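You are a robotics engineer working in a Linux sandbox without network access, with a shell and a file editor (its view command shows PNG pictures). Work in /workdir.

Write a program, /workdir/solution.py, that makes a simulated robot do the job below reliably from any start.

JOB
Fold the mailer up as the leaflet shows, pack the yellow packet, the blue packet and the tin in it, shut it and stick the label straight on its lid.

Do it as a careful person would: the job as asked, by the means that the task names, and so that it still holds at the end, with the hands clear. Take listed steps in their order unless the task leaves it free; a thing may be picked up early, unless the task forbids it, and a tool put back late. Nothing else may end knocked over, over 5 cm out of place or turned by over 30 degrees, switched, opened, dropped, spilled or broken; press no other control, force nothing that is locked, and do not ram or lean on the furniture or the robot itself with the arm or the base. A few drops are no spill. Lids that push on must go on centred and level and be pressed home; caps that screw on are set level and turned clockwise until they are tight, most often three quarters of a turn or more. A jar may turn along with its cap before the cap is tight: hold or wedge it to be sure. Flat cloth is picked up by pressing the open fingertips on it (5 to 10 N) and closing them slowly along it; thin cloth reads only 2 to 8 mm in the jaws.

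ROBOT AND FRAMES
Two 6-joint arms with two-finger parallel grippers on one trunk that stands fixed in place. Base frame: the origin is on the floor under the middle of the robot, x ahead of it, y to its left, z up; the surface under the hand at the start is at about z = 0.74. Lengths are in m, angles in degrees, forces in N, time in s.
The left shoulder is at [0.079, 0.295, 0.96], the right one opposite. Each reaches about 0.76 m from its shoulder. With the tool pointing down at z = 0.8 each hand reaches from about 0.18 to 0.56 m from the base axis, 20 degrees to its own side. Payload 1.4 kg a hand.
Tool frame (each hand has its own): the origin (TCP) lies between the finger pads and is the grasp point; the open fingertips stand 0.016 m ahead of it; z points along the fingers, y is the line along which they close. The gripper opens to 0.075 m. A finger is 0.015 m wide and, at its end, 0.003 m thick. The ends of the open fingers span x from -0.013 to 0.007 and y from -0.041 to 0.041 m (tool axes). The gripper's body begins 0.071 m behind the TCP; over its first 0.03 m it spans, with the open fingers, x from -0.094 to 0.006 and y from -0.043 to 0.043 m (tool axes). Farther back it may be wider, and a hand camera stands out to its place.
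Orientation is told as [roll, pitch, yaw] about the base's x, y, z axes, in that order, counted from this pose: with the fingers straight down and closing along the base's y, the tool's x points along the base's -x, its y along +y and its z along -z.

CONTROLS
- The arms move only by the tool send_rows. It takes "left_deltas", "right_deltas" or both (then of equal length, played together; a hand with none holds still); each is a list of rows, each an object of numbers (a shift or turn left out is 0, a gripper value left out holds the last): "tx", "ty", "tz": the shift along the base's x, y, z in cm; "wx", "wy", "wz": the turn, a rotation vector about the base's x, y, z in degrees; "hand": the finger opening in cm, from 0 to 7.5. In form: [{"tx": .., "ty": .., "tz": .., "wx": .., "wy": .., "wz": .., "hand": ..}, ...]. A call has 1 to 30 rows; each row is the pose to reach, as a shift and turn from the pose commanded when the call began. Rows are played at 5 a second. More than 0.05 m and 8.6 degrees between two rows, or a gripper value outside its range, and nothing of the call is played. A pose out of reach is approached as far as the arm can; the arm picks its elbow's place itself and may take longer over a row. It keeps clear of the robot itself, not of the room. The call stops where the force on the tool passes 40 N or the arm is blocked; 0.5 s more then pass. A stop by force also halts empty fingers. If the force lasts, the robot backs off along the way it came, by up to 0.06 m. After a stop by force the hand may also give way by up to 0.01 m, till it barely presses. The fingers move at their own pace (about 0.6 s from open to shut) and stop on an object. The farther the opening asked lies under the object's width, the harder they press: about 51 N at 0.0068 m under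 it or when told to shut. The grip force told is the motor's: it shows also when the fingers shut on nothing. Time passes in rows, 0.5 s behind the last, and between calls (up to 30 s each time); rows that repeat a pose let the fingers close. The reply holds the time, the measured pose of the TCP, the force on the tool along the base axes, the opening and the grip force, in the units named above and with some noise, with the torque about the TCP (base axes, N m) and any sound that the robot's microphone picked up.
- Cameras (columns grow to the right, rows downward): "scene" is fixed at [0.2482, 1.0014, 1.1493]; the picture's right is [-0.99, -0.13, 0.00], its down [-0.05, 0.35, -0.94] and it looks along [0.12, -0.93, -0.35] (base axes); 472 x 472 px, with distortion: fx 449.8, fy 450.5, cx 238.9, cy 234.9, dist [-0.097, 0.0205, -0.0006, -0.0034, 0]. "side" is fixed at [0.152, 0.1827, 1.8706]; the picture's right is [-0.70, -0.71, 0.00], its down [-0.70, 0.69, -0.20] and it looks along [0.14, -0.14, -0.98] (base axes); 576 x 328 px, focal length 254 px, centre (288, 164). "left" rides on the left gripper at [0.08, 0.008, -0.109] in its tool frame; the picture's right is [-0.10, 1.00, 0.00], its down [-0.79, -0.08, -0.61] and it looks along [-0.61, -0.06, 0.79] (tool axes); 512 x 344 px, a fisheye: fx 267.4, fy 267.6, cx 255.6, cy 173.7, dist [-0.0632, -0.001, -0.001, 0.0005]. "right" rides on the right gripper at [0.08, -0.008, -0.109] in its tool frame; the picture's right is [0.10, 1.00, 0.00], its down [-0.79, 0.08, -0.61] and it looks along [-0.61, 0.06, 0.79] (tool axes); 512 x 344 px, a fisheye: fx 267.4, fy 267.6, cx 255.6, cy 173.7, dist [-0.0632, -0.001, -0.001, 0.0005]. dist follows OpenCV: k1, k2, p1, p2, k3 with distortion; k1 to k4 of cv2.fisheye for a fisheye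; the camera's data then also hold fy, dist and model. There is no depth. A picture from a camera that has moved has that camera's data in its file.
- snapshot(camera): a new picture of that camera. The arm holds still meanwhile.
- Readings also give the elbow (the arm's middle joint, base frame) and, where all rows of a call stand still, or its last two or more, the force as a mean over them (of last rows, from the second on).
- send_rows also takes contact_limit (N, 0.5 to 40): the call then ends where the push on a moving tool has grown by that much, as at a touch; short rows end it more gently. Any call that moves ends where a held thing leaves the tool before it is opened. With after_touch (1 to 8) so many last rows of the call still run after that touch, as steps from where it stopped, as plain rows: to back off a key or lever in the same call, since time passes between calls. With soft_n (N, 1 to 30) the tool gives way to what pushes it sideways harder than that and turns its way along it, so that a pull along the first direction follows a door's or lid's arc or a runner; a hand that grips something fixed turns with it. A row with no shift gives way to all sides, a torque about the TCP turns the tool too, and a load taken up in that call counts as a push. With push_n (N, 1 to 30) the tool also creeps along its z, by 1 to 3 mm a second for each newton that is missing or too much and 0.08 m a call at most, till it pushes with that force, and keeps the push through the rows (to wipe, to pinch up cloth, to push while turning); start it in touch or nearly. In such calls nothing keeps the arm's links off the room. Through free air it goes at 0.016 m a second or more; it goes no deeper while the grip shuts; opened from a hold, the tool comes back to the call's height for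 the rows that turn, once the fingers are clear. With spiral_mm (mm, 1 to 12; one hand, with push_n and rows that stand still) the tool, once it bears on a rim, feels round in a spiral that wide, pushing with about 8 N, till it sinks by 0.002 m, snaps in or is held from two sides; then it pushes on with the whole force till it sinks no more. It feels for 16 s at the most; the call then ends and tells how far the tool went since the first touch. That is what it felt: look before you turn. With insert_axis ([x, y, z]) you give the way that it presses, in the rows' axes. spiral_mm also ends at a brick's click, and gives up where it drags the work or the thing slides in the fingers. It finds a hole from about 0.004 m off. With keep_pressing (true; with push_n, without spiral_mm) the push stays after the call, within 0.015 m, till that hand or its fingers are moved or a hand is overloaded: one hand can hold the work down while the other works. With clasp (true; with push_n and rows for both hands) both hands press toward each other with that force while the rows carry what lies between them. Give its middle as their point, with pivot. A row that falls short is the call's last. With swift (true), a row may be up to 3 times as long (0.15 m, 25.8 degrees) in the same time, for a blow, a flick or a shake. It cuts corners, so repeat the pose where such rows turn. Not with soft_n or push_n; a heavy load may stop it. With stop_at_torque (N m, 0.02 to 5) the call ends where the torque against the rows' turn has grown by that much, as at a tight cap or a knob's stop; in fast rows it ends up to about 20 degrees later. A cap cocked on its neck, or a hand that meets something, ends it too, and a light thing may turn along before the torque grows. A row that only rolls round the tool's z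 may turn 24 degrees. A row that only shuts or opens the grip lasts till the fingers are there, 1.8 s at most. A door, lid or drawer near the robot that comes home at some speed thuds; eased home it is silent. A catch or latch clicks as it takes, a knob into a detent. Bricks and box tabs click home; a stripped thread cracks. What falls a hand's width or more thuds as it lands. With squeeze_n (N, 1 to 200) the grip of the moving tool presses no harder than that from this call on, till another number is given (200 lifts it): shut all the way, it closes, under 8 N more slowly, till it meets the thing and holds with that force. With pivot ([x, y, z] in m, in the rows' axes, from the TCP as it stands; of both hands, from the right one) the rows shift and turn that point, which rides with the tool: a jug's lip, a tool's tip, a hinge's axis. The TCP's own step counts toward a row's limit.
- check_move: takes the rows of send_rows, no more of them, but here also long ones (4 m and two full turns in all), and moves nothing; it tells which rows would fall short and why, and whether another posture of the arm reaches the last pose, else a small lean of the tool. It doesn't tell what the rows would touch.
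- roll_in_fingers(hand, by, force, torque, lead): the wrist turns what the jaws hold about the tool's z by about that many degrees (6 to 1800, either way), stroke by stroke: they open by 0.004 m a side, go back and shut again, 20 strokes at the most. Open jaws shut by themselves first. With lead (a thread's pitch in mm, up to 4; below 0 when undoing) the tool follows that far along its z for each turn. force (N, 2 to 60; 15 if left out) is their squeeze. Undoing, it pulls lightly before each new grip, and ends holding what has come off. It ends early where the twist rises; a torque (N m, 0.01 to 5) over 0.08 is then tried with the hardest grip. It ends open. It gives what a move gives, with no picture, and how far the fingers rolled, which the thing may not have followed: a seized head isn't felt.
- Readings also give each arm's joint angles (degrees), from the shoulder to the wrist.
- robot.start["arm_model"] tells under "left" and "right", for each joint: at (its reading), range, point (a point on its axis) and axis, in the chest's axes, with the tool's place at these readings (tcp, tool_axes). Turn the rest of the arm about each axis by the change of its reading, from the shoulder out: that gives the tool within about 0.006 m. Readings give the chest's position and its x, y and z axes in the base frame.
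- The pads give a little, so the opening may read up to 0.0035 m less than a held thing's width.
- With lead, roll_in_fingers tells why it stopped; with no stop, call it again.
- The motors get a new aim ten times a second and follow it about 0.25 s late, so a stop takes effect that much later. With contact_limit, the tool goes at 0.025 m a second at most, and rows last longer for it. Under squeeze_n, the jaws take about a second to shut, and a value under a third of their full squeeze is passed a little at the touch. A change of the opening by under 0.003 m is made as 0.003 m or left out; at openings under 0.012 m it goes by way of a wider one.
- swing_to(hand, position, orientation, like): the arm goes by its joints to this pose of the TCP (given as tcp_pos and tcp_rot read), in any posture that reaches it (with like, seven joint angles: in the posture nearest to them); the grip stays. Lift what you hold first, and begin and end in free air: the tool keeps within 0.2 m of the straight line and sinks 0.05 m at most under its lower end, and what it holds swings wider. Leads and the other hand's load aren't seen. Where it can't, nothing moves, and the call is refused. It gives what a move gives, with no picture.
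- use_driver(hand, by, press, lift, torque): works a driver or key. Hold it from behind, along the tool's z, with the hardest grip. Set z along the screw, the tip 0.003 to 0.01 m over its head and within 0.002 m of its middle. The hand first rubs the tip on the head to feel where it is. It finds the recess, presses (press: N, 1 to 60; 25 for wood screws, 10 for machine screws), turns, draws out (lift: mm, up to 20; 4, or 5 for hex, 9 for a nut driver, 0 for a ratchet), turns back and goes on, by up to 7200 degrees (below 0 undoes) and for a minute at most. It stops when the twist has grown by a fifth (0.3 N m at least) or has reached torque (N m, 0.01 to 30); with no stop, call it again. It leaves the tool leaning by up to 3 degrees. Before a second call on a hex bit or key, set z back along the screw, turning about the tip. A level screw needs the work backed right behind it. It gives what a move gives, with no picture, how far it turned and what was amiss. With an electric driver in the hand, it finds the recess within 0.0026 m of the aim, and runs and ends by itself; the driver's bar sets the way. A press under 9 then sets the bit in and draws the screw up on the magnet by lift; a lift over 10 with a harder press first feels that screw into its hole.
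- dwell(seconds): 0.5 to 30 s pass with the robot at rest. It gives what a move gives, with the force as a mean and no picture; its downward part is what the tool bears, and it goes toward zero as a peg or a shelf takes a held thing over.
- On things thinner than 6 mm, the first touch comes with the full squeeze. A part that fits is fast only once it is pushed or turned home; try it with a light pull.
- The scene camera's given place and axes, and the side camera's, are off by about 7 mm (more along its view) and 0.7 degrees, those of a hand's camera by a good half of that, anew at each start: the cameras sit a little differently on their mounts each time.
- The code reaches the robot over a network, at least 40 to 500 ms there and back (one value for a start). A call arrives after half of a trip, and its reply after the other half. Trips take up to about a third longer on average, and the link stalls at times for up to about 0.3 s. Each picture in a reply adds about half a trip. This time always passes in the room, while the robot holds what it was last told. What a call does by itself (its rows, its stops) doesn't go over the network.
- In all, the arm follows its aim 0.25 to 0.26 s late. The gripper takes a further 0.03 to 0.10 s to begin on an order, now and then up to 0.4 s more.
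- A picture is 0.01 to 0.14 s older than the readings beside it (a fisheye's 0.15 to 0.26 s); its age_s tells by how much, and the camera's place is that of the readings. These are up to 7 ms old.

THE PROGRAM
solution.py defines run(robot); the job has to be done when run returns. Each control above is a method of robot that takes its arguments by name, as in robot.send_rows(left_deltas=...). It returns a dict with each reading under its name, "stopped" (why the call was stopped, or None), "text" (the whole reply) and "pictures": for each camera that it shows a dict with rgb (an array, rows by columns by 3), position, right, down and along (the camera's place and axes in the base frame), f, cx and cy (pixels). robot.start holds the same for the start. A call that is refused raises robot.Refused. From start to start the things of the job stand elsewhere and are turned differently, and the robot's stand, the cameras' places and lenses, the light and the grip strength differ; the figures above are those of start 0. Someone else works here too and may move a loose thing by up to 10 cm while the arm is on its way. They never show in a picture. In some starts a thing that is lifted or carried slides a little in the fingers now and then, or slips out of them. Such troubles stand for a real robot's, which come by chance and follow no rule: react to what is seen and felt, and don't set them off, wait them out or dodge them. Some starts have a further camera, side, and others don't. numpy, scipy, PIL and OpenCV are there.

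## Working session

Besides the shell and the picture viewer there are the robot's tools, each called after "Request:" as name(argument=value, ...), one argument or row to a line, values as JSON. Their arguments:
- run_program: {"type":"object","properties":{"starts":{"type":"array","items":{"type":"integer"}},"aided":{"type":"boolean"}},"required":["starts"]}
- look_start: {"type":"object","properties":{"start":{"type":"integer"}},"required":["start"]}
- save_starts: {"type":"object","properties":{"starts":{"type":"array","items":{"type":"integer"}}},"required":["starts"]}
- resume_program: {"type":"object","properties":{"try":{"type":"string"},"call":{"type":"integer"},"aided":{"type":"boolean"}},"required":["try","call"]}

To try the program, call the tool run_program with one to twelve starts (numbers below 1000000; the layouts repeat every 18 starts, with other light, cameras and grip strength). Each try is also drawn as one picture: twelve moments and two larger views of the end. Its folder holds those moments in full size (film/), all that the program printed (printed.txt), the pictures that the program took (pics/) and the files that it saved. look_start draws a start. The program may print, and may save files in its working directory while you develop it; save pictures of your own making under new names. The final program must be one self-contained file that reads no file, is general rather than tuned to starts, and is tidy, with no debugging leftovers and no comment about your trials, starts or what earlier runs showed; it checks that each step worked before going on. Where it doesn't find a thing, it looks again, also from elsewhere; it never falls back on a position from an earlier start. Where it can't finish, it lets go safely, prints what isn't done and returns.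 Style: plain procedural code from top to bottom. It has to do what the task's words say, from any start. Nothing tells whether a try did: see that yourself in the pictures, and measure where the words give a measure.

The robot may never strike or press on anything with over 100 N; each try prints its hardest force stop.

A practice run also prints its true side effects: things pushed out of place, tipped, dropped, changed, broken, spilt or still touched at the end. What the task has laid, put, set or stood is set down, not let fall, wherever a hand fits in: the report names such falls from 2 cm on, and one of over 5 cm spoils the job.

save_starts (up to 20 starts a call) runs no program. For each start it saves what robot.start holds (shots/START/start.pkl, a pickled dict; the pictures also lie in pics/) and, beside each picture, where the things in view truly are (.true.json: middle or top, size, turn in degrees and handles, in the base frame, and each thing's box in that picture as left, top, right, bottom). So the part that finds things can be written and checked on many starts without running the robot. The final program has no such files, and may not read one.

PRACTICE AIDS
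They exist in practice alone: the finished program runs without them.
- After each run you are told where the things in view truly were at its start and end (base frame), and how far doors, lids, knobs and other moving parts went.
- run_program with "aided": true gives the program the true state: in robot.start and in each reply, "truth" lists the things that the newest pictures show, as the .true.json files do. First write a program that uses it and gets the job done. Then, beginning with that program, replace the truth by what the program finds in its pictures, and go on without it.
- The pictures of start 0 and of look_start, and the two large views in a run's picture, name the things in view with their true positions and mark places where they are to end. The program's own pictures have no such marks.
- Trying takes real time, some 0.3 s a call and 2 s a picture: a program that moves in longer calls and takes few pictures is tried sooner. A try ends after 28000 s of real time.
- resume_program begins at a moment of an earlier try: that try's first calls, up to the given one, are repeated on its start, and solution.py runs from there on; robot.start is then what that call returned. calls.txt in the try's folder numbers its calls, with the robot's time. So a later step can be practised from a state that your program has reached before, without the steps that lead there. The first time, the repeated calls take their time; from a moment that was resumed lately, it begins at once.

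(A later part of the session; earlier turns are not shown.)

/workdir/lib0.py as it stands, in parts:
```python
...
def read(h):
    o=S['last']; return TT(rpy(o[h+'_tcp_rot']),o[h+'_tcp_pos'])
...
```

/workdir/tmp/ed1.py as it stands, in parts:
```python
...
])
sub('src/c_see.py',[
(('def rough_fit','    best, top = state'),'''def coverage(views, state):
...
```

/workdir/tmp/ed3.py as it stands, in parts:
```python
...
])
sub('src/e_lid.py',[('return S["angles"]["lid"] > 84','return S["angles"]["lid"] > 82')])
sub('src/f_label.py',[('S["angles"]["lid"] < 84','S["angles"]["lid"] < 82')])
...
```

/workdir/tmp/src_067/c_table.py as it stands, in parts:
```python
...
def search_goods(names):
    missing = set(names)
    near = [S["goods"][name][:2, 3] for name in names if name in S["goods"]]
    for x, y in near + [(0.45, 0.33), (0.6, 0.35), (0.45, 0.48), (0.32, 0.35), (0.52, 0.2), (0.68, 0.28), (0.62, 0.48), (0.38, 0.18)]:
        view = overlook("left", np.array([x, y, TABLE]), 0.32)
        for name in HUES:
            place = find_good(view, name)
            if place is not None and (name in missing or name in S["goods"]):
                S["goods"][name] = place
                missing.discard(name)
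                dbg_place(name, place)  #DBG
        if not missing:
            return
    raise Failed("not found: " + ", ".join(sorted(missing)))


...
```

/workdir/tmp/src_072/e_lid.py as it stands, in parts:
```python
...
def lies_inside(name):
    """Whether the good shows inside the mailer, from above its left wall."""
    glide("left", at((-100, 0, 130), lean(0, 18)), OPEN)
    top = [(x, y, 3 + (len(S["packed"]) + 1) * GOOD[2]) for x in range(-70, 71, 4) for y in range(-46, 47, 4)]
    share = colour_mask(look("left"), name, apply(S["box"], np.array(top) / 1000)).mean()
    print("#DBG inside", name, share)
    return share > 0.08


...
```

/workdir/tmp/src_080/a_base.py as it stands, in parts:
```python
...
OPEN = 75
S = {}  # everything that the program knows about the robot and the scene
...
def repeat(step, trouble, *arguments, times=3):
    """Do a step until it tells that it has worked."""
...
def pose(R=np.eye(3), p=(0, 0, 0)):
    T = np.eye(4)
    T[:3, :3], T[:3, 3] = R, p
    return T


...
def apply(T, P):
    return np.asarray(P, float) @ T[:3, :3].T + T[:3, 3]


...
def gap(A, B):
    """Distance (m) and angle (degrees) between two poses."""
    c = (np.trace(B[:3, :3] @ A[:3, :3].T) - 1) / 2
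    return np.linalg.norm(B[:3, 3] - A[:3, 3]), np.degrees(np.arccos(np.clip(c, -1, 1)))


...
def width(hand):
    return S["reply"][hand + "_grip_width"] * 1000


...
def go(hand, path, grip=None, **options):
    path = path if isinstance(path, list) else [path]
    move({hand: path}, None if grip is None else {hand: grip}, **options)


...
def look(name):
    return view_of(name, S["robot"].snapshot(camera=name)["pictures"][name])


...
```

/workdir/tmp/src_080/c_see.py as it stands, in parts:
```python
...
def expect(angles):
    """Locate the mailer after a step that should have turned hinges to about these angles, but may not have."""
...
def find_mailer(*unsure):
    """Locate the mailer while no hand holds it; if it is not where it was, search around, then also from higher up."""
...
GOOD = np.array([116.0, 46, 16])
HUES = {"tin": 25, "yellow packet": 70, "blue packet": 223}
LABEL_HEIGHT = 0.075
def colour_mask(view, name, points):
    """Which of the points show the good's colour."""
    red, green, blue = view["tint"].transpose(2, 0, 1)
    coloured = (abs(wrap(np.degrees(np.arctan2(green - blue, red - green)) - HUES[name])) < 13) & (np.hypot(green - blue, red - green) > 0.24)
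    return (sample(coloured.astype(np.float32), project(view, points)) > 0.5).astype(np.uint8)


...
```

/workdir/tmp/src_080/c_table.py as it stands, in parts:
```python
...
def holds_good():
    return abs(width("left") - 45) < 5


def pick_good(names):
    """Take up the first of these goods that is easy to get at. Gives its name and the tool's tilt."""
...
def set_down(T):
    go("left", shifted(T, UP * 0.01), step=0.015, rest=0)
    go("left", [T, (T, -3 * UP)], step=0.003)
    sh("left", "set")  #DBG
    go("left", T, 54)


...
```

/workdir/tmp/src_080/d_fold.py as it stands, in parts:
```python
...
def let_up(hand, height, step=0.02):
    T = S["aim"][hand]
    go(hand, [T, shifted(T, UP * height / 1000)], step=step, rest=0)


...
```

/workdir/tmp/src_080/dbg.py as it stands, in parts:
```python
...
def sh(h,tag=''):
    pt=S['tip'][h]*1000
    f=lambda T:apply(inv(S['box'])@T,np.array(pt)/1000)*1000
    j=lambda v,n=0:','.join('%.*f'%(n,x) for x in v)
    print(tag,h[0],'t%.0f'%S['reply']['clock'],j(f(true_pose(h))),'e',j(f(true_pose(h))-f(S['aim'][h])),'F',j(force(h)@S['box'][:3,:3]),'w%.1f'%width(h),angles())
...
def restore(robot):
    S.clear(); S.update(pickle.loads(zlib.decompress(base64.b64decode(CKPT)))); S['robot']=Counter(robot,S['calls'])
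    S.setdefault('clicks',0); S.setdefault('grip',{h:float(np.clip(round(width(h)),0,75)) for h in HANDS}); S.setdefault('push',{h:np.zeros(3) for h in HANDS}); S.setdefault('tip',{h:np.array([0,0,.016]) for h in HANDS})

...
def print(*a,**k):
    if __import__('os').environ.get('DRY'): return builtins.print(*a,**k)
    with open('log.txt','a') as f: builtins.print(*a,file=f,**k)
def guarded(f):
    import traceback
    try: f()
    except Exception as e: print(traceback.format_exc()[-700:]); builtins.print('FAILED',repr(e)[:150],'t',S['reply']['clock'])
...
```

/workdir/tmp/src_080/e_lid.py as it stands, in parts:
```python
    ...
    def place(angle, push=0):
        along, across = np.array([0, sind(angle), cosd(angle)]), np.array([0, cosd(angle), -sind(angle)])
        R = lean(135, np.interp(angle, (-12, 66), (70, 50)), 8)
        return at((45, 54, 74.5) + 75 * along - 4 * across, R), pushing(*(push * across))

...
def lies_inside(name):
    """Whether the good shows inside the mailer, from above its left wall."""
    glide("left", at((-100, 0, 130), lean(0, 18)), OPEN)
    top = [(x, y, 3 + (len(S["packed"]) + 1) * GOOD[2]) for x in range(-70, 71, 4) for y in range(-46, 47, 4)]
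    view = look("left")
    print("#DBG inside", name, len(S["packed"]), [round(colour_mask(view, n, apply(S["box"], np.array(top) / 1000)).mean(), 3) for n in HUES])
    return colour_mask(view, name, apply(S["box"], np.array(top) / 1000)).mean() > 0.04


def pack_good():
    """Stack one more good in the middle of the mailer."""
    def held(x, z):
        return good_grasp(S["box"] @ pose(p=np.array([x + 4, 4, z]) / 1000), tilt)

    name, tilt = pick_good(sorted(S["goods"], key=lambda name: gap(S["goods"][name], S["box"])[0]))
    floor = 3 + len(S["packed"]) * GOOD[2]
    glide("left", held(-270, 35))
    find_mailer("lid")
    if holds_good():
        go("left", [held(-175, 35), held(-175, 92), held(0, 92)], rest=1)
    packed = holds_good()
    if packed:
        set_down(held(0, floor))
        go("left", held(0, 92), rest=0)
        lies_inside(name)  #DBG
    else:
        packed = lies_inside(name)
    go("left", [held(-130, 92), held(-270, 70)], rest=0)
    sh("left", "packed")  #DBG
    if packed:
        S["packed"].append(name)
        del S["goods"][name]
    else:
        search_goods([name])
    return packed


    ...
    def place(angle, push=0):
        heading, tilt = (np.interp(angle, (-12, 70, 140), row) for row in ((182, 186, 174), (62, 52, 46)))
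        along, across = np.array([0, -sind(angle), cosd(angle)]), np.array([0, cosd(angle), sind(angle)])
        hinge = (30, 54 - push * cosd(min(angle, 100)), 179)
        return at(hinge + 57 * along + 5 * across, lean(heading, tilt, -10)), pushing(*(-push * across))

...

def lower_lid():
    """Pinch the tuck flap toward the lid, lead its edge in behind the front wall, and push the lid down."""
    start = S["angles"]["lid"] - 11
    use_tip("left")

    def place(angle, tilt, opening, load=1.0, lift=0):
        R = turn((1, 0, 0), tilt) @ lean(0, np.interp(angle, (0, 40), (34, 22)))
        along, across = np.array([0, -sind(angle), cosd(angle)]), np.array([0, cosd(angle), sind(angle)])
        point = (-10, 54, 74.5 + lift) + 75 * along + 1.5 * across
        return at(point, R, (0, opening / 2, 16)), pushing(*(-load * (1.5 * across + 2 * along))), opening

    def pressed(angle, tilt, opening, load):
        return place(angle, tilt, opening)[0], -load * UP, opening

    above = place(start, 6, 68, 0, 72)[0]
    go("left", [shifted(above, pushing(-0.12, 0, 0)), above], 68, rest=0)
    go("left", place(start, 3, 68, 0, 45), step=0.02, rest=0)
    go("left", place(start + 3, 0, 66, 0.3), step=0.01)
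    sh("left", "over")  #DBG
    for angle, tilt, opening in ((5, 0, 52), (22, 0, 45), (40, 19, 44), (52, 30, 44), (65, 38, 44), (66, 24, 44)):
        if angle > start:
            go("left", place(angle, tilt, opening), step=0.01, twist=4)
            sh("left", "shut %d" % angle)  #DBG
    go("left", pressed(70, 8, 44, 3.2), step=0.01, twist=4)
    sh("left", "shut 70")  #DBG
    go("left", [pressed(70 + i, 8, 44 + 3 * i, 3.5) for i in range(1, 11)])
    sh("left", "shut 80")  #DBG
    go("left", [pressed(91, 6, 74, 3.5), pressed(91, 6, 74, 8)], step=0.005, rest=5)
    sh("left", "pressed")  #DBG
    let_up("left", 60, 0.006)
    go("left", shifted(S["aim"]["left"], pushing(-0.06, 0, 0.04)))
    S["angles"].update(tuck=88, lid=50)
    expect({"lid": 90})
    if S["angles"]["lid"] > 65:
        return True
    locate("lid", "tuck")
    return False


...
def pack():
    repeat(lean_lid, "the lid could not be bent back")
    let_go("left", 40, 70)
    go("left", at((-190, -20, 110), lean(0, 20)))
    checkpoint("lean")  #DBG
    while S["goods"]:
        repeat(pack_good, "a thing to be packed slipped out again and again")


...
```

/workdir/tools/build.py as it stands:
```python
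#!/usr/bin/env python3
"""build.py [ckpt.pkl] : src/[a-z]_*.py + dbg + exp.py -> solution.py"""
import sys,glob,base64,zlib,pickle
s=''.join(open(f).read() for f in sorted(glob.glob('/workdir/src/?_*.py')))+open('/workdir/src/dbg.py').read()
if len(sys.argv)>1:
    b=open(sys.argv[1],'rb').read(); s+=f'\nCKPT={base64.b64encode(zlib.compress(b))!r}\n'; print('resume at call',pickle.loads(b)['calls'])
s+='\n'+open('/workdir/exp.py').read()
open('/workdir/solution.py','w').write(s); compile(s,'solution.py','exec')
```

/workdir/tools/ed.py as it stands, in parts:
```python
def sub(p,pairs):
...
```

```bash
cd /workdir; grep -B16 -A16 "again the lid could not be tucked" runs/080_start189/log.txt | cut -c1-150; grep -B12 -A12 "again the lid could not be tucked" runs/072_*/log.txt | cut -c14-165
```

```text
LOC 47 t1053 share 0.82 doubt 1.0 moved -0,1,-1 err 1.8,-1.0,0.4 t0 left wing 98(4)/96 lid -3(1)/nan
LOC 48 t1059 share 0.78 doubt 1.4 moved 3,-1,-0 err 4.8,-1.5,0.1 t0 lid -1(1)/nan
CK fold_flaps 535
over l t1069 -10,26,147 e -0,-8,-1 F -0,-2,1 w64.9 tf=111 llw=96 rlw=96 |416 80 741 -87 t0
shut 5 l t1070 -11,17,146 e -1,-6,-4 F -1,1,1 w62.2 tf=115 llw=96 rlw=96 |407 81 742 -87 t0
shut 22 l t1072 -5,10,149 e 5,5,4 F 0,3,2 w62.2 tf=115 llw=96 rlw=96 |403 81 746 -87 t3
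shut 40 l t1074 -1,-11,135 e 9,3,9 F -0,0,4 w62.1 tf=115 lid=22 llw=96 rlw=96 |402 78 748 -85 t4
shut 52 l t1076 -1,-17,121 e 9,6,10 F -0,0,3 w62.1 tf=115 lid=33 llw=96 rlw=96 |406 73 745 -84 t2
shut 65 l t1078 0,-21,107 e 10,10,13 F -1,-0,4 w62.1 tf=115 lid=42 llw=96 rlw=96 |410 70 743 -83 t1
shut 66 l t1080 0,-13,119 e 10,21,21 F -2,-2,4 w62.1 tf=115 lid=31 llw=96 rlw=96 |411 69 742 -83 t0
shut 70 l t1082 1,-1,129 e 11,36,31 F -3,-2,11 w62.1 tf=115 lid=21 llw=96 rlw=96 |412 68 742 -83 t1
shut 80 l t1085 -1,-28,102 e 9,29,18 F 0,2,5 w71.7 lid=21 tf=99 llw=96 rlw=96 |384 64 741 -83 t0
pressed l t1088 -2,-23,96 e 8,35,25 F -1,-1,15 w71.9 lid=27 tf=101 llw=96 rlw=96 |381 64 746 -83 t5
#DBG unchanged? 0.8133333333333334 0.8266666666666667
LOC 49 t1094 share 0.83 doubt 1.1 moved 1,-63,1 err 4.5,0.5,-0.0 t0 lid 10(1)/10
LOC 50 t1094 share 0.83 doubt 1.3 moved -2,0,0 err 2.3,0.6,0.2 t0 lid 11(1)/10 tuck 72(1)/72
#DBG again the lid could not be tucked in ()
over l t1104 -11,11,148 e -1,-8,-1 F -0,-1,2 w65.5 tf=106 lid=20 llw=96 rlw=96 |349 72 741 -84 t0
shut 5 l t1106 -13,10,145 e -3,-13,-4 F -0,-2,1 w51.7 tf=108 lid=21 llw=96 rlw=96 |354 72 741 -86 t0
shut 22 l t1108 -12,1,141 e -2,-4,-4 F 0,1,1 w44.0 tf=110 lid=29 llw=96 rlw=96 |354 73 741 -85 t0
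shut 40 l t1110 -13,-15,124 e -3,-1,-2 F 1,2,1 w44.0 tf=110 lid=43 llw=96 rlw=96 |354 73 741 -85 t0
shut 52 l t1112 -13,-23,110 e -3,0,-1 F 1,1,2 w44.0 tf=110 lid=54 llw=96 rlw=96 |354 73 741 -85 t0
shut 65 l t1114 -13,-28,95 e -3,3,1 F -0,0,3 w44.2 tf=109 lid=65 llw=96 rlw=96 |354 73 741 -85 t0
shut 66 l t1116 -13,-29,98 e -3,5,0 F -1,-1,1 w43.9 tf=107 lid=66 llw=96 rlw=96 |354 73 741 -85 t0
shut 70 l t1118 -12,-33,97 e -2,5,-1 F -1,-1,2 w44.0 tf=104 lid=71 llw=96 rlw=96 |353 73 741 -85 t0
shut 80 l t1121 -13,-51,84 e -3,6,0 F 0,2,2 w73.8 tf=100 lid=79 llw=96 rlw=96 |346 74 741 -84 t0
pressed l t1124 -13,-53,70 e -3,5,-1 F -1,-0,9 w73.6 tf=88 lid=92 llw=96 |345 74 741 -84 t0
LOC 51 t1130 share 0.88 doubt 1.5 moved -1,-2,1 err 4.7,0.8,1.2 t0 lid 89(1)/91
home l t1139 -6,-36,74 e -6,-6,-3 F -0,0,14 w0.0 lid=92 tf=88 llw=96 |345 74 741 -84 t0
LOC 52 t1145 share 0.86 doubt 1.3 moved 1,-0,-0 err 5.2,0.6,0.9 t0 lid 89(1)/92
CK shut 581
see label [   0.383   -0.194 -117.   ] err 7,7,-0.0
LOC 53 t1167 share 0.83 doubt 1.4 moved 9,-11,0 err 7.9,-0.8,0.4 t0 
t142/log.txt-shut 40 l t999 -15,-19,122 e -5,-5,-4 F 0,1,2 w44.2 tf=138 lid=19 llw=92 rlw=88 |370 115 741 -80 t0
t142/log.txt-shut 52 l t1001 -14,-22,110 e -4,2,-1 F 0,2,2 w44.5 tf=142 lid=26 llw=92 rlw=88 |370 115 741 -80 t0
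t142/log.txt-shut 65 l t1003 -12,-25,98 e -2,6,4 F -0,0,4 w44.7 tf=142 lid=35 llw=92 rlw=88 |370 115 741 -80 t0
t142/log.txt-shut 66 l t1005 -12,-20,105 e -2,14,8 F -2,-1,2 w44.7 tf=141 lid=25 llw=92 rlw=88 |368 113 741 -80 t0
t142/log.txt-!! stopped in row 4 (left hand): the held thing left the tool; the commanded pose is now the measured one
t142/log.txt-#DBG stop [] stopped in row 4 (left hand): the held thing left the tool; the commanded pose is now the measured one
t142/log.txt-shut 70 l t1008 -11,-29,101 e -1,8,2 F -0,-1,4 w43.2 lid=6 tf=142 llw=92 rlw=88 |344 107 741 -79 t0
t142/log.txt-shut 80 l t1012 -9,-39,97 e 1,18,13 F -1,0,9 w74.4 lid=16 tf=95 llw=92 rlw=88 |345 107 747 -79 t6
t142/log.txt-pressed l t1014 -8,-22,90 e 2,35,19 F -1,2,11 w74.6 lid=35 tf=95 llw=92 rlw=88 |348 108 761 -79 t22
t142/log.txt-#DBG unchanged? 0.6853002070393375 0.6942148760330579
t142/log.txt-LOC 41 t1020 share 0.69 doubt 1.3 moved -4,-67,1 err 0.4,2.7,0.1 t0 lid 11(1)/9
t142/log.txt-LOC 42 t1020 share 0.71 doubt 1.3 moved 0,-0,0 err 0.5,2.5,0.3 t0 lid 12(1)/9 tuck 83(1)/85
t142/log.txt:#DBG again the lid could not be tucked in ()
t142/log.txt-over l t1030 -13,11,148 e -3,-7,-2 F -0,-1,1 w65.5 tf=105 lid=14 llw=92 rlw=88 |337 108 741 -78 t0
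t142/log.txt-shut 5 l t1032 -14,11,145 e -4,-12,-5 F -0,-2,1 w51.7 tf=110 lid=17 llw=92 rlw=88 |337 108 741 -78 t0
t142/log.txt-shut 22 l t1034 -14,0,141 e -4,-5,-4 F 0,1,1 w43.4 tf=114 lid=22 llw=92 rlw=88 |333 109 741 -77 t0
t142/log.txt-shut 40 l t1036 -14,-15,124 e -4,-2,-2 F 1,2,2 w43.4 tf=117 lid=38 llw=92 rlw=88 |333 108 742 -77 t0
t142/log.txt-shut 52 l t1038 -14,-22,111 e -4,1,0 F 0,1,3 w43.4 tf=120 lid=47 llw=92 rlw=88 |333 108 741 -77 t0
t142/log.txt-shut 65 l t1040 -13,-27,98 e -3,4,4 F -0,-0,3 w43.4 tf=120 lid=57 llw=91 rlw=89 |333 108 741 -77 t0
t142/log.txt-shut 66 l t1042 -13,-28,101 e -3,6,4 F -1,-2,3 w43.4 tf=112 lid=58 llw=91 rlw=89 |333 108 741 -77 t0
t142/log.txt-shut 70 l t1044 -12,-34,99 e -2,4,1 F -1,-0,2 w43.4 tf=107 lid=65 llw=91 rlw=89 |333 108 741 -77 t0
t142/log.txt-shut 80 l t1047 -12,-52,84 e -2,4,-0 F 1,1,3 w74.4 tf=102 lid=75 llw=91 rlw=89 |328 107 741 -76 t0
t142/log.txt-pressed l t1050 -14,-55,68 e -4,3,-3 F 1,0,8 w74.1 lid=92 tf=88 llw=91 |327 108 741 -76 t0
t142/log.txt-LOC 43 t1056 share 0.84 doubt 2.2 moved -6,-11,1 err -3.1,1.7,-0.6 t0 lid 106(2)/92
t142/log.txt-home l t1066 -3,-33,71 e -3,-3,-6 F 0,-0,8 w0.0 lid=92 tf=88 llw=91 |326 109 741 -76 t0
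```

```bash
cd /workdir; cat > tmp/s1.py <<'EOF'
import glob,re,sys
for d in sorted(glob.glob('runs/072_*')+glob.glob('runs/080_*')) if len(sys.argv)<2 else sorted(glob.glob('runs/%s_*'%sys.argv[1])):
    L=open(d+'/log.txt').read().splitlines()
    i=[k for k,l in enumerate(L) if l.startswith('CK fold_flaps')]
    if not i: continue
    i=i[0]; pre=[l for l in L[:i] if l.startswith('LOC')][-1]; out=[re.search(r'lid (-?\d+)',pre)[1]+'/'+pre.split('/')[-1]]
    for l in L[i:]:
        if l.startswith(('over l','shut 5 ','shut 22','shut 40','shut 65','shut 66','shut 80')):
            g=lambda k:(re.search(k+r'=(-?\d+)',l) or [0,'0'])[1]
            m=re.search(r'\|(\d+) ',l); out.append('%s,%s,w%.0f,%s'%(g('lid'),g('tf'),float(re.search(r'w(\d+\.\d)',l)[1]),m[1] if m else ''))
        if l.startswith('pressed'): break
    print(d[-3:],' '.join('%-15s'%o for o in out))
EOF
python3 tmp/s1.py
```

```text
142 -2/nan          7,115,w68,407   -6,129,w55,374  3,135,w44,370   19,138,w44,370  35,142,w45,370  25,141,w45,368  16,95,w74,345  
143 -2/nan          7,115,w65,416   16,113,w50,420  22,114,w44,415  40,115,w44,414  60,115,w44,415  62,108,w44,415  75,102,w74,409 
147 -4/nan          12,114,w65,448  20,114,w50,448  26,114,w44,442  45,114,w44,442  65,114,w44,442  64,107,w44,443  83,96,w74,436  
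150 -2/nan          9,114,w65,426   17,114,w50,425  24,114,w45,421  42,114,w44,421  62,113,w44,421  63,108,w44,422  79,99,w74,414  
151 -2/nan          8,114,w67,415   16,113,w52,419  23,113,w44,413  40,114,w44,413  61,114,w44,413  62,108,w44,413  77,101,w74,407 
152 -4/nan          8,114,w65,414   18,110,w52,419  24,112,w44,410  41,113,w44,410  61,113,w44,412  61,108,w44,412  77,101,w74,406 
154 -4/nan          8,114,w65,413   17,114,w50,412  23,114,w44,405  41,114,w44,405  62,114,w44,405  62,108,w44,406  78,100,w72,397 
155 -2/nan          8,115,w68,414   17,112,w52,419  23,114,w44,412  41,115,w44,412  61,114,w44,412  62,108,w44,413  78,100,w72,407 
156 -4/nan          10,114,w65,423  17,112,w52,427  23,113,w46,419  42,114,w44,418  62,114,w44,419  61,108,w43,421  78,100,w74,413 
162 -4/nan          9,114,w65,434   18,113,w50,433  26,111,w45,429  42,113,w45,428  62,112,w45,429  62,108,w44,429  78,100,w75,422 
163 -3/nan          7,117,w65,409   14,116,w52,411  16,122,w43,400  34,123,w43,400  57,124,w43,402  55,118,w43,404  74,102,w72,401 
164 -3/nan          8,114,w66,418   14,113,w52,422  22,114,w43,416  40,114,w43,416  62,114,w43,418  61,108,w43,418  76,101,w74,413 
166 -1/nan          8,114,w65,427   18,110,w52,430  23,114,w44,425  41,114,w44,425  62,114,w44,426  63,108,w44,427  77,100,w74,420 
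167 -3/nan          8,114,w65,419   18,111,w52,421  24,114,w44,414  41,114,w43,414  62,113,w44,414  64,108,w43,415  79,100,w74,408 
169 -1/nan          8,114,w65,416   17,110,w52,419  23,112,w44,413  38,114,w44,412  60,114,w44,412  61,108,w44,413  77,101,w74,406 
171 -4/nan          7,114,w68,406   15,110,w52,408  21,112,w43,402  37,115,w43,402  58,116,w43,402  58,109,w43,403  73,103,w74,397 
174 -3/nan          8,114,w65,421   16,112,w52,424  23,114,w44,419  41,114,w43,419  61,114,w44,419  62,108,w43,419  79,99,w74,412  
175 -4/nan          8,119,w65,414   13,119,w52,412  16,125,w44,404  34,125,w44,404  56,126,w44,404  55,122,w44,406  74,102,w74,403 
176 -1/nan          7,114,w65,431   16,111,w52,436  22,113,w45,429  39,114,w45,429  64,108,w44,436  63,108,w44,435  78,100,w74,428 
177 -2/nan          8,114,w65,411   16,111,w52,415  22,114,w44,408  40,114,w43,408  61,114,w44,410  60,108,w43,411  75,102,w74,405 
189 -1/nan          0,111,w65,416   0,115,w62,407   0,115,w62,403   22,115,w62,402  42,115,w62,410  31,115,w62,411  21,99,w72,384  
```

```bash
cd /workdir; for d in runs/067_* runs/071_* runs/072_* runs/080_*; do printf "%s:%s/%s " ${d: -3} $(grep -c '^picked.*w4[0-9]' $d/log.txt) $(grep -c '^set l.*w4[0-9]' $d/log.txt); done; echo; grep -h '^!!' runs/067_*/log.txt runs/071_*/log.txt runs/072_*/log.txt runs/080_*/log.txt | sed 's/row [0-9]*/row N/g; s/[0-9.]* N/x N/' | cut -c1-120 | sort | uniq -c | sort -rn | head -20; grep -h '^picked' runs/07[12]_*/log.txt runs/080_*/log.txt | grep -v 'w4[0-9]' | cut -c1-100
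```

```text
122:6/6 123:3/3 124:6/6 125:2/2 126:6/6 127:6/6 128:6/6 129:6/6 130:6/6 131:5/5 132:3/3 133:9/9 134:3/3 135:2/2 136:3/3 137:3/3 138:2/2 139:3/3 140:4/3 141:3/3 142:6/6 143:4/4 147:6/6 150:6/6 151:6/6 152:6/6 153:2/2 154:6/6 155:6/6 156:5/5 162:6/6 163:6/6 164:6/6 166:6/6 167:5/5 169:6/6 171:5/5 174:5/5 175:6/6 176:6/6 177:6/6 189:5/5 
     65 !! heard: click, click
      5 !! stopped in rowx N (left hand): the held thing left the tool; the commanded pose is now the measured one
      1 !! stopped in rowx N (right hand): the force on the tool passed its limit at 48 N (the readings are from after the stop)
      1 !! left hand out of reach, approached as far as the arm can: rowx N (row N: the arm can't take that pose from this postu
      1 !! left hand out of reach, approached as far as the arm can: rowx N (row N: joint 4 at its end (1 is at the shoulder); s
picked l t127 -333,97,3 e -3,-2,-2 F -0,-0,0 w0.0  |429 17 741 -66 t0
picked l t134 224,123,4 e 1,3,-2 F -0,0,0 w0.0  |479 87 741 94 t0
picked l t145 281,-323,3 e 0,1,-3 F -0,-0,0 w0.0  |428 -19 741 129 t0
picked l t823 -459,-20,4 e 1,-3,-2 F 0,0,-0 w0.0 lid=-24 |411 97 741 -81 t0
picked l t124 -363,300,17 e 1,2,11 F -0,-1,3 w67.1  |451 -53 741 -71 t0
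picked l t143 240,-265,4 e 1,1,-1 F 0,0,1 w0.0  |433 127 741 149 t0
```

```bash
cd /workdir; grep -n "^picked\|^set l\|^see \|!!\|Stopped\|hook" runs/071_start140/log.txt | cut -c1-130 | head -40; grep -B3 "held thing left" runs/072_*/log.txt runs/071_*/log.txt runs/067_*/log.txt | grep -v "DBG stop" | cut -c6-120 | grep -v '^$' | head -24
```

```text
2:see label [   0.431   -0.367 -118.5  ] err 2,2,1.1
3:see tin [  0.624   0.271 101.004] err -5,-8,-0.4
4:see yellow packet [ 0.442  0.264 87.064] err -4,-5,0.7
5:see blue packet [0.603 0.38  0.   ] err -8,4,-0.4
7:see tin [  0.63    0.275 101.821] err -8,-1,0.4
8:see blue packet [0.608 0.383 1.123] err -2,7,0.7
9:picked l t124 -365,296,2 e 0,-1,-3 F -0,-1,0 w44.7  |451 -53 741 -71 t0
10:set l t133 -584,135,3 e -0,-5,-2 F 0,-0,2 w44.7  |451 -53 741 -71 t0
11:see tin [  0.619   0.278 101.041] err -13,-12,-0.4
12:see yellow packet [ 0.439  0.268 86.634] err -7,-9,0.2
13:see blue packet [ 0.388  0.537 75.256] err 4,8,-0.1
14:see tin [  0.624   0.273 100.125] err -7,-9,-1.3
15:see yellow packet [ 0.443  0.267 87.207] err -7,-5,0.8
16:see blue packet [ 0.39   0.538 78.69 ] err 5,5,3.3
17:picked l t151 -310,102,3 e -3,-1,-2 F 0,0,0 w44.7  |451 -53 741 -71 t0
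18:set l t159 -561,210,4 e -3,-5,-1 F -0,-0,3 w44.7  |451 -53 741 -71 t0
19:see tin [  0.624   0.279 101.31 ] err -13,-7,-0.1
20:see yellow packet [ 0.468  0.539 75.069] err -7,-6,0.7
21:see blue packet [ 0.39   0.539 75.379] err 7,6,-0.0
22:#DBG hook tin 32
23:see tin [  0.549   0.27  101.976] err -4,1,0.6
24:see tin [  0.546   0.269 102.095] err -4,-2,0.7
25:picked l t195 -277,200,2 e -0,-2,-3 F -0,0,0 w45.5  |451 -53 741 -71 t0
26:!! stopped in row 5 (left hand): the held thing left the tool; the commanded pose is now the measured one
28:see tin [  0.545   0.298 113.552] err -3,-1,0.2
29:see yellow packet [ 0.471  0.533 74.932] err -2,-2,0.5
30:see tin [  0.544   0.299 114.624] err -5,-2,1.2
31:picked l t222 -306,208,2 e -0,-1,-3 F 0,2,-0 w45.5  |451 -53 741 -71 t0
32:set l t233 -515,283,2 e -1,-2,-3 F 0,2,4 w45.5  |451 -53 741 -71 t0
33:see tin [ 0.552  0.521 74.291] err 8,6,-0.1
34:see yellow packet [ 0.47   0.54  75.256] err -8,-5,0.9
123:Stopped because the right back ear could not be folded. Not done: the side walls, packing, the lid's flaps, shutting, the labe
072_start142/log.txt-CK fold_flaps 484
072_start142/log.txt-over l t992 -10,28,147 e 0,-8,-1 F -1,-1,2 w67.6 tf=115 lid=7 llw=92 rlw=95 |407 116 741 -80 t
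072_start142/log.txt-shut 5 l t994 -14,11,140 e -4,-12,-9 F -0,0,0 w54.9 tf=129 lid=-6 llw=92 rlw=88 |374 113 743 -
072_start142/log.txt:!! stopped in row 3 (left hand): the held thing left the tool; the commanded pose is now the m
072_start142/log.txt-shut 52 l t1001 -14,-22,110 e -4,2,-1 F 0,2,2 w44.5 tf=142 lid=26 llw=92 rlw=88 |370 115 741 -
072_start142/log.txt-shut 65 l t1003 -12,-25,98 e -2,6,4 F -0,0,4 w44.7 tf=142 lid=35 llw=92 rlw=88 |370 115 741 -8
072_start142/log.txt-shut 66 l t1005 -12,-20,105 e -2,14,8 F -2,-1,2 w44.7 tf=141 lid=25 llw=92 rlw=88 |368 113 741
072_start142/log.txt:!! stopped in row 4 (left hand): the held thing left the tool; the commanded pose is now the m
072_start147/log.txt-CK fold_flaps 505
072_start147/log.txt-over l t1123 -12,28,148 e -2,-10,1 F -0,-2,2 w65.4 tf=114 lid=12 llw=100 rlw=98 |448 68 741 -8
072_start147/log.txt-shut 5 l t1126 -11,13,145 e -1,-10,-4 F -0,1,1 w50.2 tf=114 lid=20 llw=100 rlw=98 |448 69 741 
072_start147/log.txt:!! stopped in row 4 (left hand): the held thing left the tool; the commanded pose is now the m
072_start150/log.txt-CK fold_flaps 495
072_start150/log.txt-over l t1010 -10,26,149 e 0,-9,1 F 0,-0,2 w65.3 tf=114 lid=9 llw=93 rlw=97 |426 86 741 -84 t0
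072_start150/log.txt-shut 5 l t1013 -11,13,145 e -1,-10,-4 F 1,2,1 w50.2 tf=114 lid=17 llw=93 rlw=97 |425 87 742 -8
072_start150/log.txt:!! stopped in row 4 (left hand): the held thing left the tool; the commanded pose is now the m
071_start140/log.txt-see tin [  0.549   0.27  101.976] err -4,1,0.6
071_start140/log.txt-see tin [  0.546   0.269 102.095] err -4,-2,0.7
071_start140/log.txt-picked l t195 -277,200,2 e -0,-2,-3 F -0,0,0 w45.5  |451 -53 741 -71 t0
071_start140/log.txt:!! stopped in row 5 (left hand): the held thing left the tool; the commanded pose is now the m
```

```bash
cd /workdir; for d in 072_start147 080_start176 080_start162; do sed -n '/^side l/,/CK fold_flaps/p' runs/$d/log.txt | grep '|' | sed 's/^\([a-z]*\).*|\([0-9]*\) \([-0-9]*\) [0-9]* \([-0-9]*\).*/\1:\2,\3,\4/' | uniq | tr '\n' ' '; echo; echo; done
```

```text
side:431,93,-93 leant:427,64,-85 picked:426,64,-85 set:428,65,-86 packed:432,67,-87 picked:432,67,-87 set:432,67,-87 packed:433,67,-88 picked:433,67,-88 set:433,67,-88 packed:433,67,-88 round:433,67,-88 gripped:440,67,-86 tuck:438,69,-90 tuck:438,68,-90 tuck:437,68,-91 tuck:440,66,-89 tuck:440,66,-88 tuck:441,65,-87 tucked:442,66,-86 wing:440,67,-87 winged:440,67,-87 front:439,70,-87 wing:439,70,-88 winged:439,70,-88 

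side:428,114,-88 leant:423,89,-82 picked:423,89,-82 set:423,89,-82 packed:425,91,-84 picked:425,91,-84 set:425,91,-84 packed:425,91,-84 picked:425,91,-84 set:425,91,-84 packed:425,91,-84 round:425,91,-84 gripped:429,92,-82 tuck:427,95,-86 tuck:428,93,-84 tuck:429,93,-83 tuck:430,92,-83 tucked:430,92,-83 wing:431,92,-82 winged:430,93,-82 front:431,94,-82 wing:431,94,-82 winged:431,94,-82 

side:431,118,-88 leant:423,98,-81 picked:422,98,-82 set:422,98,-82 packed:423,98,-82 picked:423,98,-82 set:423,98,-82 packed:423,98,-82 picked:423,98,-82 set:423,98,-82 packed:423,98,-82 round:423,98,-82 gripped:425,99,-81 tuck:425,104,-86 tuck:425,103,-85 tuck:426,102,-84 tuck:428,101,-82 tuck:429,101,-82 tuck:429,101,-81 tucked:429,101,-81 wing:428,102,-81 winged:428,103,-81 front:428,105,-81 wing:428,105,-81 winged:428,105,-81 
```

```bash
cd /workdir
cat > tmp/e1.py <<'EOF'
import sys; sys.path.insert(0,'tools')
from ed import sub
sub('src/e_lid.py',[
('''    view = look("left")
    print("#DBG inside", name, len(S["packed"]), [round(colour_mask(view, n, apply(S["box"], np.array(top) / 1000)).mean(), 3) for n in HUES])
    return colour_mask(view, name, apply(S["box"], np.array(top) / 1000)).mean() > 0.04
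''','''    share = colour_mask(look("left"), name, apply(S["box"], np.array(top) / 1000)).mean()
    print("#DBG inside", name, share)
    return share > 0.05
'''),
('def pack_good():\n    """Stack one more good in the middle of the mailer."""','def pack_good(name):\n    """Stack a good in the middle of the mailer."""'),
('''    name, tilt = pick_good(sorted(S["goods"], key=lambda name: gap(S["goods"][name], S["box"])[0]))
''','''    _, tilt = pick_good([name])
'''),
('''    packed = holds_good()
    if packed:
        set_down(held(0, floor))
        go("left", held(0, 92), rest=0)
        lies_inside(name)  #DBG
    else:
        packed = lies_inside(name)
''','''    if holds_good():
        set_down(held(0, floor))
        go("left", held(0, 92), rest=0)
    packed = lies_inside(name)
'''),
('''    while S["goods"]:
        repeat(pack_good, "a thing to be packed slipped out again and again")
''','''    for name in HUES:
        repeat(pack_good, f"the {name} slipped out again and again", name)
'''),
('start = S["angles"]["lid"] - 11','start = S["angles"]["lid"] - 14'),
('place(start + 3, 0, 66, 0.3), step','place(start + 3, 0, 66, 0.3, 2), step'),
('''            sh("left", "shut %d" % angle)  #DBG
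''','''            sh("left", "shut %d" % angle)  #DBG
            if width("left") > 56 and angle > 5:  # the flap's edge is wedged against the finger
                go("left", (S["aim"]["left"], np.zeros(3), OPEN))
                let_up("left", 75)
                find_mailer("lid", "tuck")
                return False
            if angle == 22:
                follow_mailer({"lid": 22, "tuck": 114})
'''),
('''def lower_lid():''','''def follow_mailer(angles):
    """Take the mailer's new place if it has slid."""
    known = S["box"]
    expect(angles)
    if gap(known, S["box"])[0] < 0.015:
        S["box"] = known


def lower_lid():'''),
])
sub('src/c_see.py',[('HUES = {"tin": 25, "yellow packet": 70, "blue packet": 223}','HUES = {"yellow packet": 70, "blue packet": 223, "tin": 25}')])
EOF
python3 tmp/e1.py; cat > exp.py <<'EOF'
def run(robot):
    restore(robot)
    def f():
        S['box']=S['box']@pose(p=(0,DY/1000,0))
        repeat(lower_lid,'x',times=2)
    guarded(f)
DY=0
EOF
python3 tools/build.py runs/080_start189/ck_fold_flaps.pkl
```

```text
resume at call 535
```

Request:
resume_program(
  try="080_start189",
  call=535,
  aided=true,
)

```text
start 189: the program ran to its end; ended at 1097 s after 20 calls; force stops 0; side effects: none; picture: runs/081_start189/film.png
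truly, at the start (base frame, m): mailer middle [0.433, 0.127, 0.741], turned 149.0 degrees; packet middle [0.364, 0.468, 0.748], turned 77.0 degrees; mailer inside top [0.431, 0.124, 0.743], turned 149.0 degrees; packet middle [0.577, 0.328, 0.748], turned 157.0 degrees; tin middle [0.524, 0.553, 0.748], turned 32.0 degrees; label middle [0.372, -0.199, 0.815], turned -118.0 degrees; mailer right lid wing middle [0.25, 0.029, 0.741], turned to -0.0 degrees (shut 90.0, open 0.0); mailer lid middle [0.341, -0.027, 0.741], turned to -0.0 degrees (shut 90.0, open 0.0); mailer tuck flap middle [0.297, -0.1, 0.741], turned to -0.0 degrees (shut 90.0, open 0.0); mailer right back ear middle [0.292, 0.108, 0.741], turned to -0.0 degrees (shut 90.0, open 0.0); mailer back wall middle [0.386, 0.049, 0.741], turned to -0.0 degrees (shut 90.0, open 0.0); mailer right inner wall middle [0.256, 0.233, 0.741], turned to -0.0 degrees (shut 90.0, open 0.0); mailer left lid wing middle [0.432, -0.081, 0.741], turned to 0.0 degrees (shut 90.0, open 0.0); mailer right wall top middle [0.289, 0.213, 0.741], turned to -0.0 degrees (shut 90.0, open 0.0); mailer right outer wall middle [0.324, 0.193, 0.741], turned to -0.0 degrees (shut 90.0, open 0.0); mailer right front ear middle [0.383, 0.261, 0.741], turned to -0.0 degrees (shut 90.0, open 0.0)
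truly, at the end (base frame, m): mailer middle [0.407, 0.082, 0.741], turned -85.0 degrees; packet middle [0.405, 0.085, 0.767], turned -86.0 degrees; mailer inside top [0.411, 0.082, 0.743], turned -85.0 degrees; packet middle [0.405, 0.085, 0.751], turned 96.0 degrees; tin middle [0.406, 0.086, 0.783], turned -84.0 degrees; label middle [0.372, -0.199, 0.815], turned -118.0 degrees; mailer right wall top middle [0.415, -0.005, 0.815], turned to 89.0 degrees (shut 90.0, open 0.0); mailer right front ear middle [0.384, -0.008, 0.777], turned to 89.5 degrees (shut 90.0, open 0.0); mailer right outer wall middle [0.415, -0.009, 0.778], turned to 89.6 degrees (shut 90.0, open 0.0); mailer left wall top middle [0.399, 0.169, 0.815], turned to 88.0 degrees (shut 90.0, open 0.0); mailer right inner wall middle [0.414, -0.002, 0.779], turned to 90.4 degrees (shut 90.0, open 0.0); mailer right back ear middle [0.444, -0.003, 0.776], turned to 89.5 degrees (shut 90.0, open 0.0); mailer lid middle [0.407, 0.082, 0.812], turned to 91.5 degrees (shut 90.0, open 0.0); label feeder middle [0.406, -0.217, 0.777], turned -118.0 degrees; mailer left lid wing middle [0.402, 0.159, 0.785], turned to 95.6 degrees (shut 90.0, open 0.0); mailer left front ear middle [0.369, 0.166, 0.777], turned to 89.5 degrees (shut 90.0, open 0.0)
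truly, parts that move: mailer right lid wing turns from 90 (shut) to 0 (open) degrees: -0 at the start, -0 to 166.7 on the way, 95.9 at the end; mailer lid turns from 90 (shut) to 0 (open) degrees: -0 at the start, -53.3 to 91.5 on the way, 91.5 at the end; mailer tuck flap turns from 90 (shut) to 0 (open) degrees: -0 at the start, -0.1 to 139 on the way, 88.2 at the end; mailer right back ear turns from 90 (shut) to 0 (open) degrees: -0 at the start, -10.8 to 166.3 on the way, 89.5 at the end; mailer back wall turns from 90 (shut) to 0 (open) degrees: -0 at the start, -0 to 141.5 on the way, 91.1 at the end; mailer right inner wall turns from 90 (shut) to 0 (open) degrees: -0 at the start, -0 to 107.3 on the way, 90.4 at the end; mailer left lid wing turns from 90 (shut) to 0 (open) degrees: 0 at the start, -1.1 to 165.8 on the way, 95.6 at the end; mailer right wall top turns from 90 (shut) to 0 (open) degrees: -0 at the start, -0 to 90.3 on the way, 89 at the end
```

```bash
cd /workdir; cat runs/081_start189/log.txt | cut -c1-140
```

```text
over l t1068 -10,29,150 e -0,-9,1 F 0,-2,2 w67.7 tf=114 lid=8 llw=96 rlw=96 |418 79 741 -87 t0
shut 5 l t1070 -12,13,145 e -2,-10,-4 F 0,1,1 w50.2 tf=113 lid=19 llw=96 rlw=96 |420 81 742 -87 t0
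shut 22 l t1072 -12,4,141 e -2,-0,-3 F 0,2,2 w44.0 tf=114 lid=26 llw=96 rlw=96 |416 81 741 -87 t0
LOC 49 t1072 share 0.81 doubt 2.2 moved -2,3,-2 err 5.2,-1.5,0.1 t0 lid 25(1)/26 tuck 114(1)/114
shut 40 l t1076 -12,-13,124 e -2,0,-2 F 1,2,2 w43.9 tf=114 lid=42 llw=96 rlw=96 |415 81 741 -86 t0
shut 52 l t1078 -13,-21,110 e -3,2,-1 F 1,1,1 w43.9 tf=114 lid=53 llw=96 rlw=96 |415 81 741 -86 t0
shut 65 l t1080 -13,-26,97 e -3,4,3 F -0,0,3 w44.0 tf=113 lid=63 llw=96 rlw=96 |415 81 741 -86 t0
shut 66 l t1082 -13,-27,100 e -3,7,3 F -1,-1,1 w43.7 tf=108 lid=63 llw=96 rlw=96 |415 81 741 -86 t0
shut 70 l t1084 -12,-32,98 e -2,6,-0 F -1,-1,2 w43.7 tf=105 lid=69 llw=96 rlw=96 |414 81 741 -86 t0
shut 80 l t1087 -12,-50,83 e -2,6,-0 F 0,2,2 w74.5 tf=99 lid=79 llw=96 rlw=96 |407 82 741 -85 t0
pressed l t1090 -13,-52,71 e -3,6,-0 F -0,-0,8 w74.5 tf=88 lid=92 llw=96 rlw=96 |407 82 741 -85 t0
LOC 50 t1096 share 0.91 doubt 1.5 moved -6,-4,1 err 2.8,0.4,0.8 t0 lid 89(1)/92
```

```bash
cd /workdir; sed -i 's/^DY=.*/DY=-5/' exp.py; python3 tools/build.py runs/080_start189/ck_fold_flaps.pkl
```

```text
resume at call 535
```

Request:
resume_program(
  try="080_start189",
  call=535,
  aided=true,
)

```text
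start 189: the program ran to its end; ended at 1097 s after 20 calls; force stops 0; side effects: none; picture: runs/082_start189/film.png
truly, at the start (base frame, m): mailer middle [0.433, 0.127, 0.741], turned 149.0 degrees; packet middle [0.364, 0.468, 0.748], turned 77.0 degrees; mailer inside top [0.431, 0.124, 0.743], turned 149.0 degrees; packet middle [0.577, 0.328, 0.748], turned 157.0 degrees; tin middle [0.524, 0.553, 0.748], turned 32.0 degrees; label middle [0.372, -0.199, 0.815], turned -118.0 degrees; mailer right lid wing middle [0.25, 0.029, 0.741], turned to -0.0 degrees (shut 90.0, open 0.0); mailer lid middle [0.341, -0.027, 0.741], turned to -0.0 degrees (shut 90.0, open 0.0); mailer tuck flap middle [0.297, -0.1, 0.741], turned to -0.0 degrees (shut 90.0, open 0.0); mailer right back ear middle [0.292, 0.108, 0.741], turned to -0.0 degrees (shut 90.0, open 0.0); mailer back wall middle [0.386, 0.049, 0.741], turned to -0.0 degrees (shut 90.0, open 0.0); mailer right inner wall middle [0.256, 0.233, 0.741], turned to -0.0 degrees (shut 90.0, open 0.0); mailer left lid wing middle [0.432, -0.081, 0.741], turned to 0.0 degrees (shut 90.0, open 0.0); mailer right wall top middle [0.289, 0.213, 0.741], turned to -0.0 degrees (shut 90.0, open 0.0); mailer right outer wall middle [0.324, 0.193, 0.741], turned to -0.0 degrees (shut 90.0, open 0.0); mailer right front ear middle [0.383, 0.261, 0.741], turned to -0.0 degrees (shut 90.0, open 0.0)
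truly, at the end (base frame, m): mailer middle [0.403, 0.081, 0.741], turned -86.0 degrees; mailer inside top [0.407, 0.081, 0.743], turned -86.0 degrees; tin middle [0.405, 0.085, 0.783], turned -86.0 degrees; label middle [0.372, -0.199, 0.815], turned -118.0 degrees; mailer right wall top middle [0.409, -0.007, 0.815], turned to 89.1 degrees (shut 90.0, open 0.0); mailer right outer wall middle [0.409, -0.01, 0.778], turned to 89.6 degrees (shut 90.0, open 0.0); mailer left wall top middle [0.397, 0.168, 0.815], turned to 88.0 degrees (shut 90.0, open 0.0); mailer right inner wall middle [0.409, -0.003, 0.779], turned to 90.4 degrees (shut 90.0, open 0.0); mailer lid middle [0.403, 0.081, 0.812], turned to 91.5 degrees (shut 90.0, open 0.0); label feeder middle [0.406, -0.217, 0.777], turned -118.0 degrees; mailer left lid wing middle [0.4, 0.158, 0.785], turned to 95.6 degrees (shut 90.0, open 0.0); mailer left inner wall middle [0.397, 0.165, 0.779], turned to 91.5 degrees (shut 90.0, open 0.0); mailer left outer wall middle [0.397, 0.172, 0.778], turned to 89.6 degrees (shut 90.0, open 0.0); mailer front wall middle [0.349, 0.077, 0.778], turned to 89.3 degrees (shut 90.0, open 0.0); mailer tuck flap middle [0.352, 0.077, 0.777], turned to 88.1 degrees (shut 90.0, open 0.0); mailer back wall middle [0.456, 0.085, 0.778], turned to 91.0 degrees (shut 90.0, open 0.0)
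truly, parts that move: mailer right lid wing turns from 90 (shut) to 0 (open) degrees: -0 at the start, -0 to 96.1 on the way, 95.9 at the end; mailer lid turns from 90 (shut) to 0 (open) degrees: -0 at the start, -3 to 91.5 on the way, 91.5 at the end; mailer tuck flap turns from 90 (shut) to 0 (open) degrees: -0 at the start, -0 to 114.4 on the way, 88.1 at the end; mailer right back ear turns from 90 (shut) to 0 (open) degrees: -0 at the start, -0 to -0 on the way, -0 at the end; mailer back wall turns from 90 (shut) to 0 (open) degrees: -0 at the start, -0 to 91.1 on the way, 91 at the end; mailer right inner wall turns from 90 (shut) to 0 (open) degrees: -0 at the start, -0 to 90.4 on the way, 90.4 at the end; mailer left lid wing turns from 90 (shut) to 0 (open) degrees: 0 at the start, 0 to 95.8 on the way, 95.6 at the end; mailer right wall top turns from 90 (shut) to 0 (open) degrees: -0 at the start, -0 to 89.3 on the way, 89.1 at the end
```

```bash
cd /workdir; cat runs/082_start189/log.txt | cut -c1-120; sed -i 's/^DY=.*/DY=5/' exp.py; python3 tools/build.py runs/080_start189/ck_fold_flaps.pkl
```

```text
over l t1068 -10,29,150 e -0,-9,0 F 0,-1,2 w67.7 tf=114 lid=8 llw=96 rlw=96 |416 79 741 -87 t0
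shut 5 l t1070 -12,16,145 e -2,-7,-4 F 1,3,2 w50.2 tf=113 lid=19 llw=96 rlw=96 |417 80 741 -87 t0
shut 22 l t1072 -12,4,142 e -2,-1,-3 F 1,2,2 w43.9 tf=114 lid=25 llw=96 rlw=96 |410 80 741 -86 t0
LOC 49 t1072 share 0.80 doubt 1.4 moved -3,2,-2 err 3.8,-1.2,-0.7 t0 lid 24(1)/25 tuck 114(1)/114
shut 40 l t1076 -12,-13,124 e -2,1,-2 F 0,2,2 w43.7 tf=114 lid=42 llw=96 rlw=96 |410 80 741 -86 t0
shut 52 l t1078 -12,-21,111 e -2,2,-0 F 0,2,1 w43.9 tf=114 lid=52 llw=96 rlw=96 |410 80 741 -86 t0
shut 65 l t1080 -12,-27,96 e -2,3,2 F -1,-0,4 w43.9 tf=112 lid=64 llw=96 rlw=96 |410 80 741 -86 t0
shut 66 l t1082 -13,-28,99 e -3,6,2 F -1,-1,1 w43.5 tf=107 lid=65 llw=96 rlw=96 |411 80 741 -86 t0
shut 70 l t1084 -12,-33,97 e -2,5,-1 F 0,-0,1 w43.5 tf=104 lid=71 llw=96 rlw=96 |410 81 741 -86 t0
shut 80 l t1087 -12,-49,84 e -2,8,-0 F 1,2,2 w74.1 tf=100 lid=79 llw=96 rlw=96 |404 81 741 -86 t0
pressed l t1090 -13,-51,71 e -3,7,-0 F 0,-0,8 w74.1 tf=88 lid=92 llw=96 rlw=96 |403 81 741 -86 t0
LOC 50 t1095 share 0.84 doubt 1.6 moved -5,-3,0 err 3.8,0.6,1.2 t0 lid 108(2)/92
resume at call 535
```

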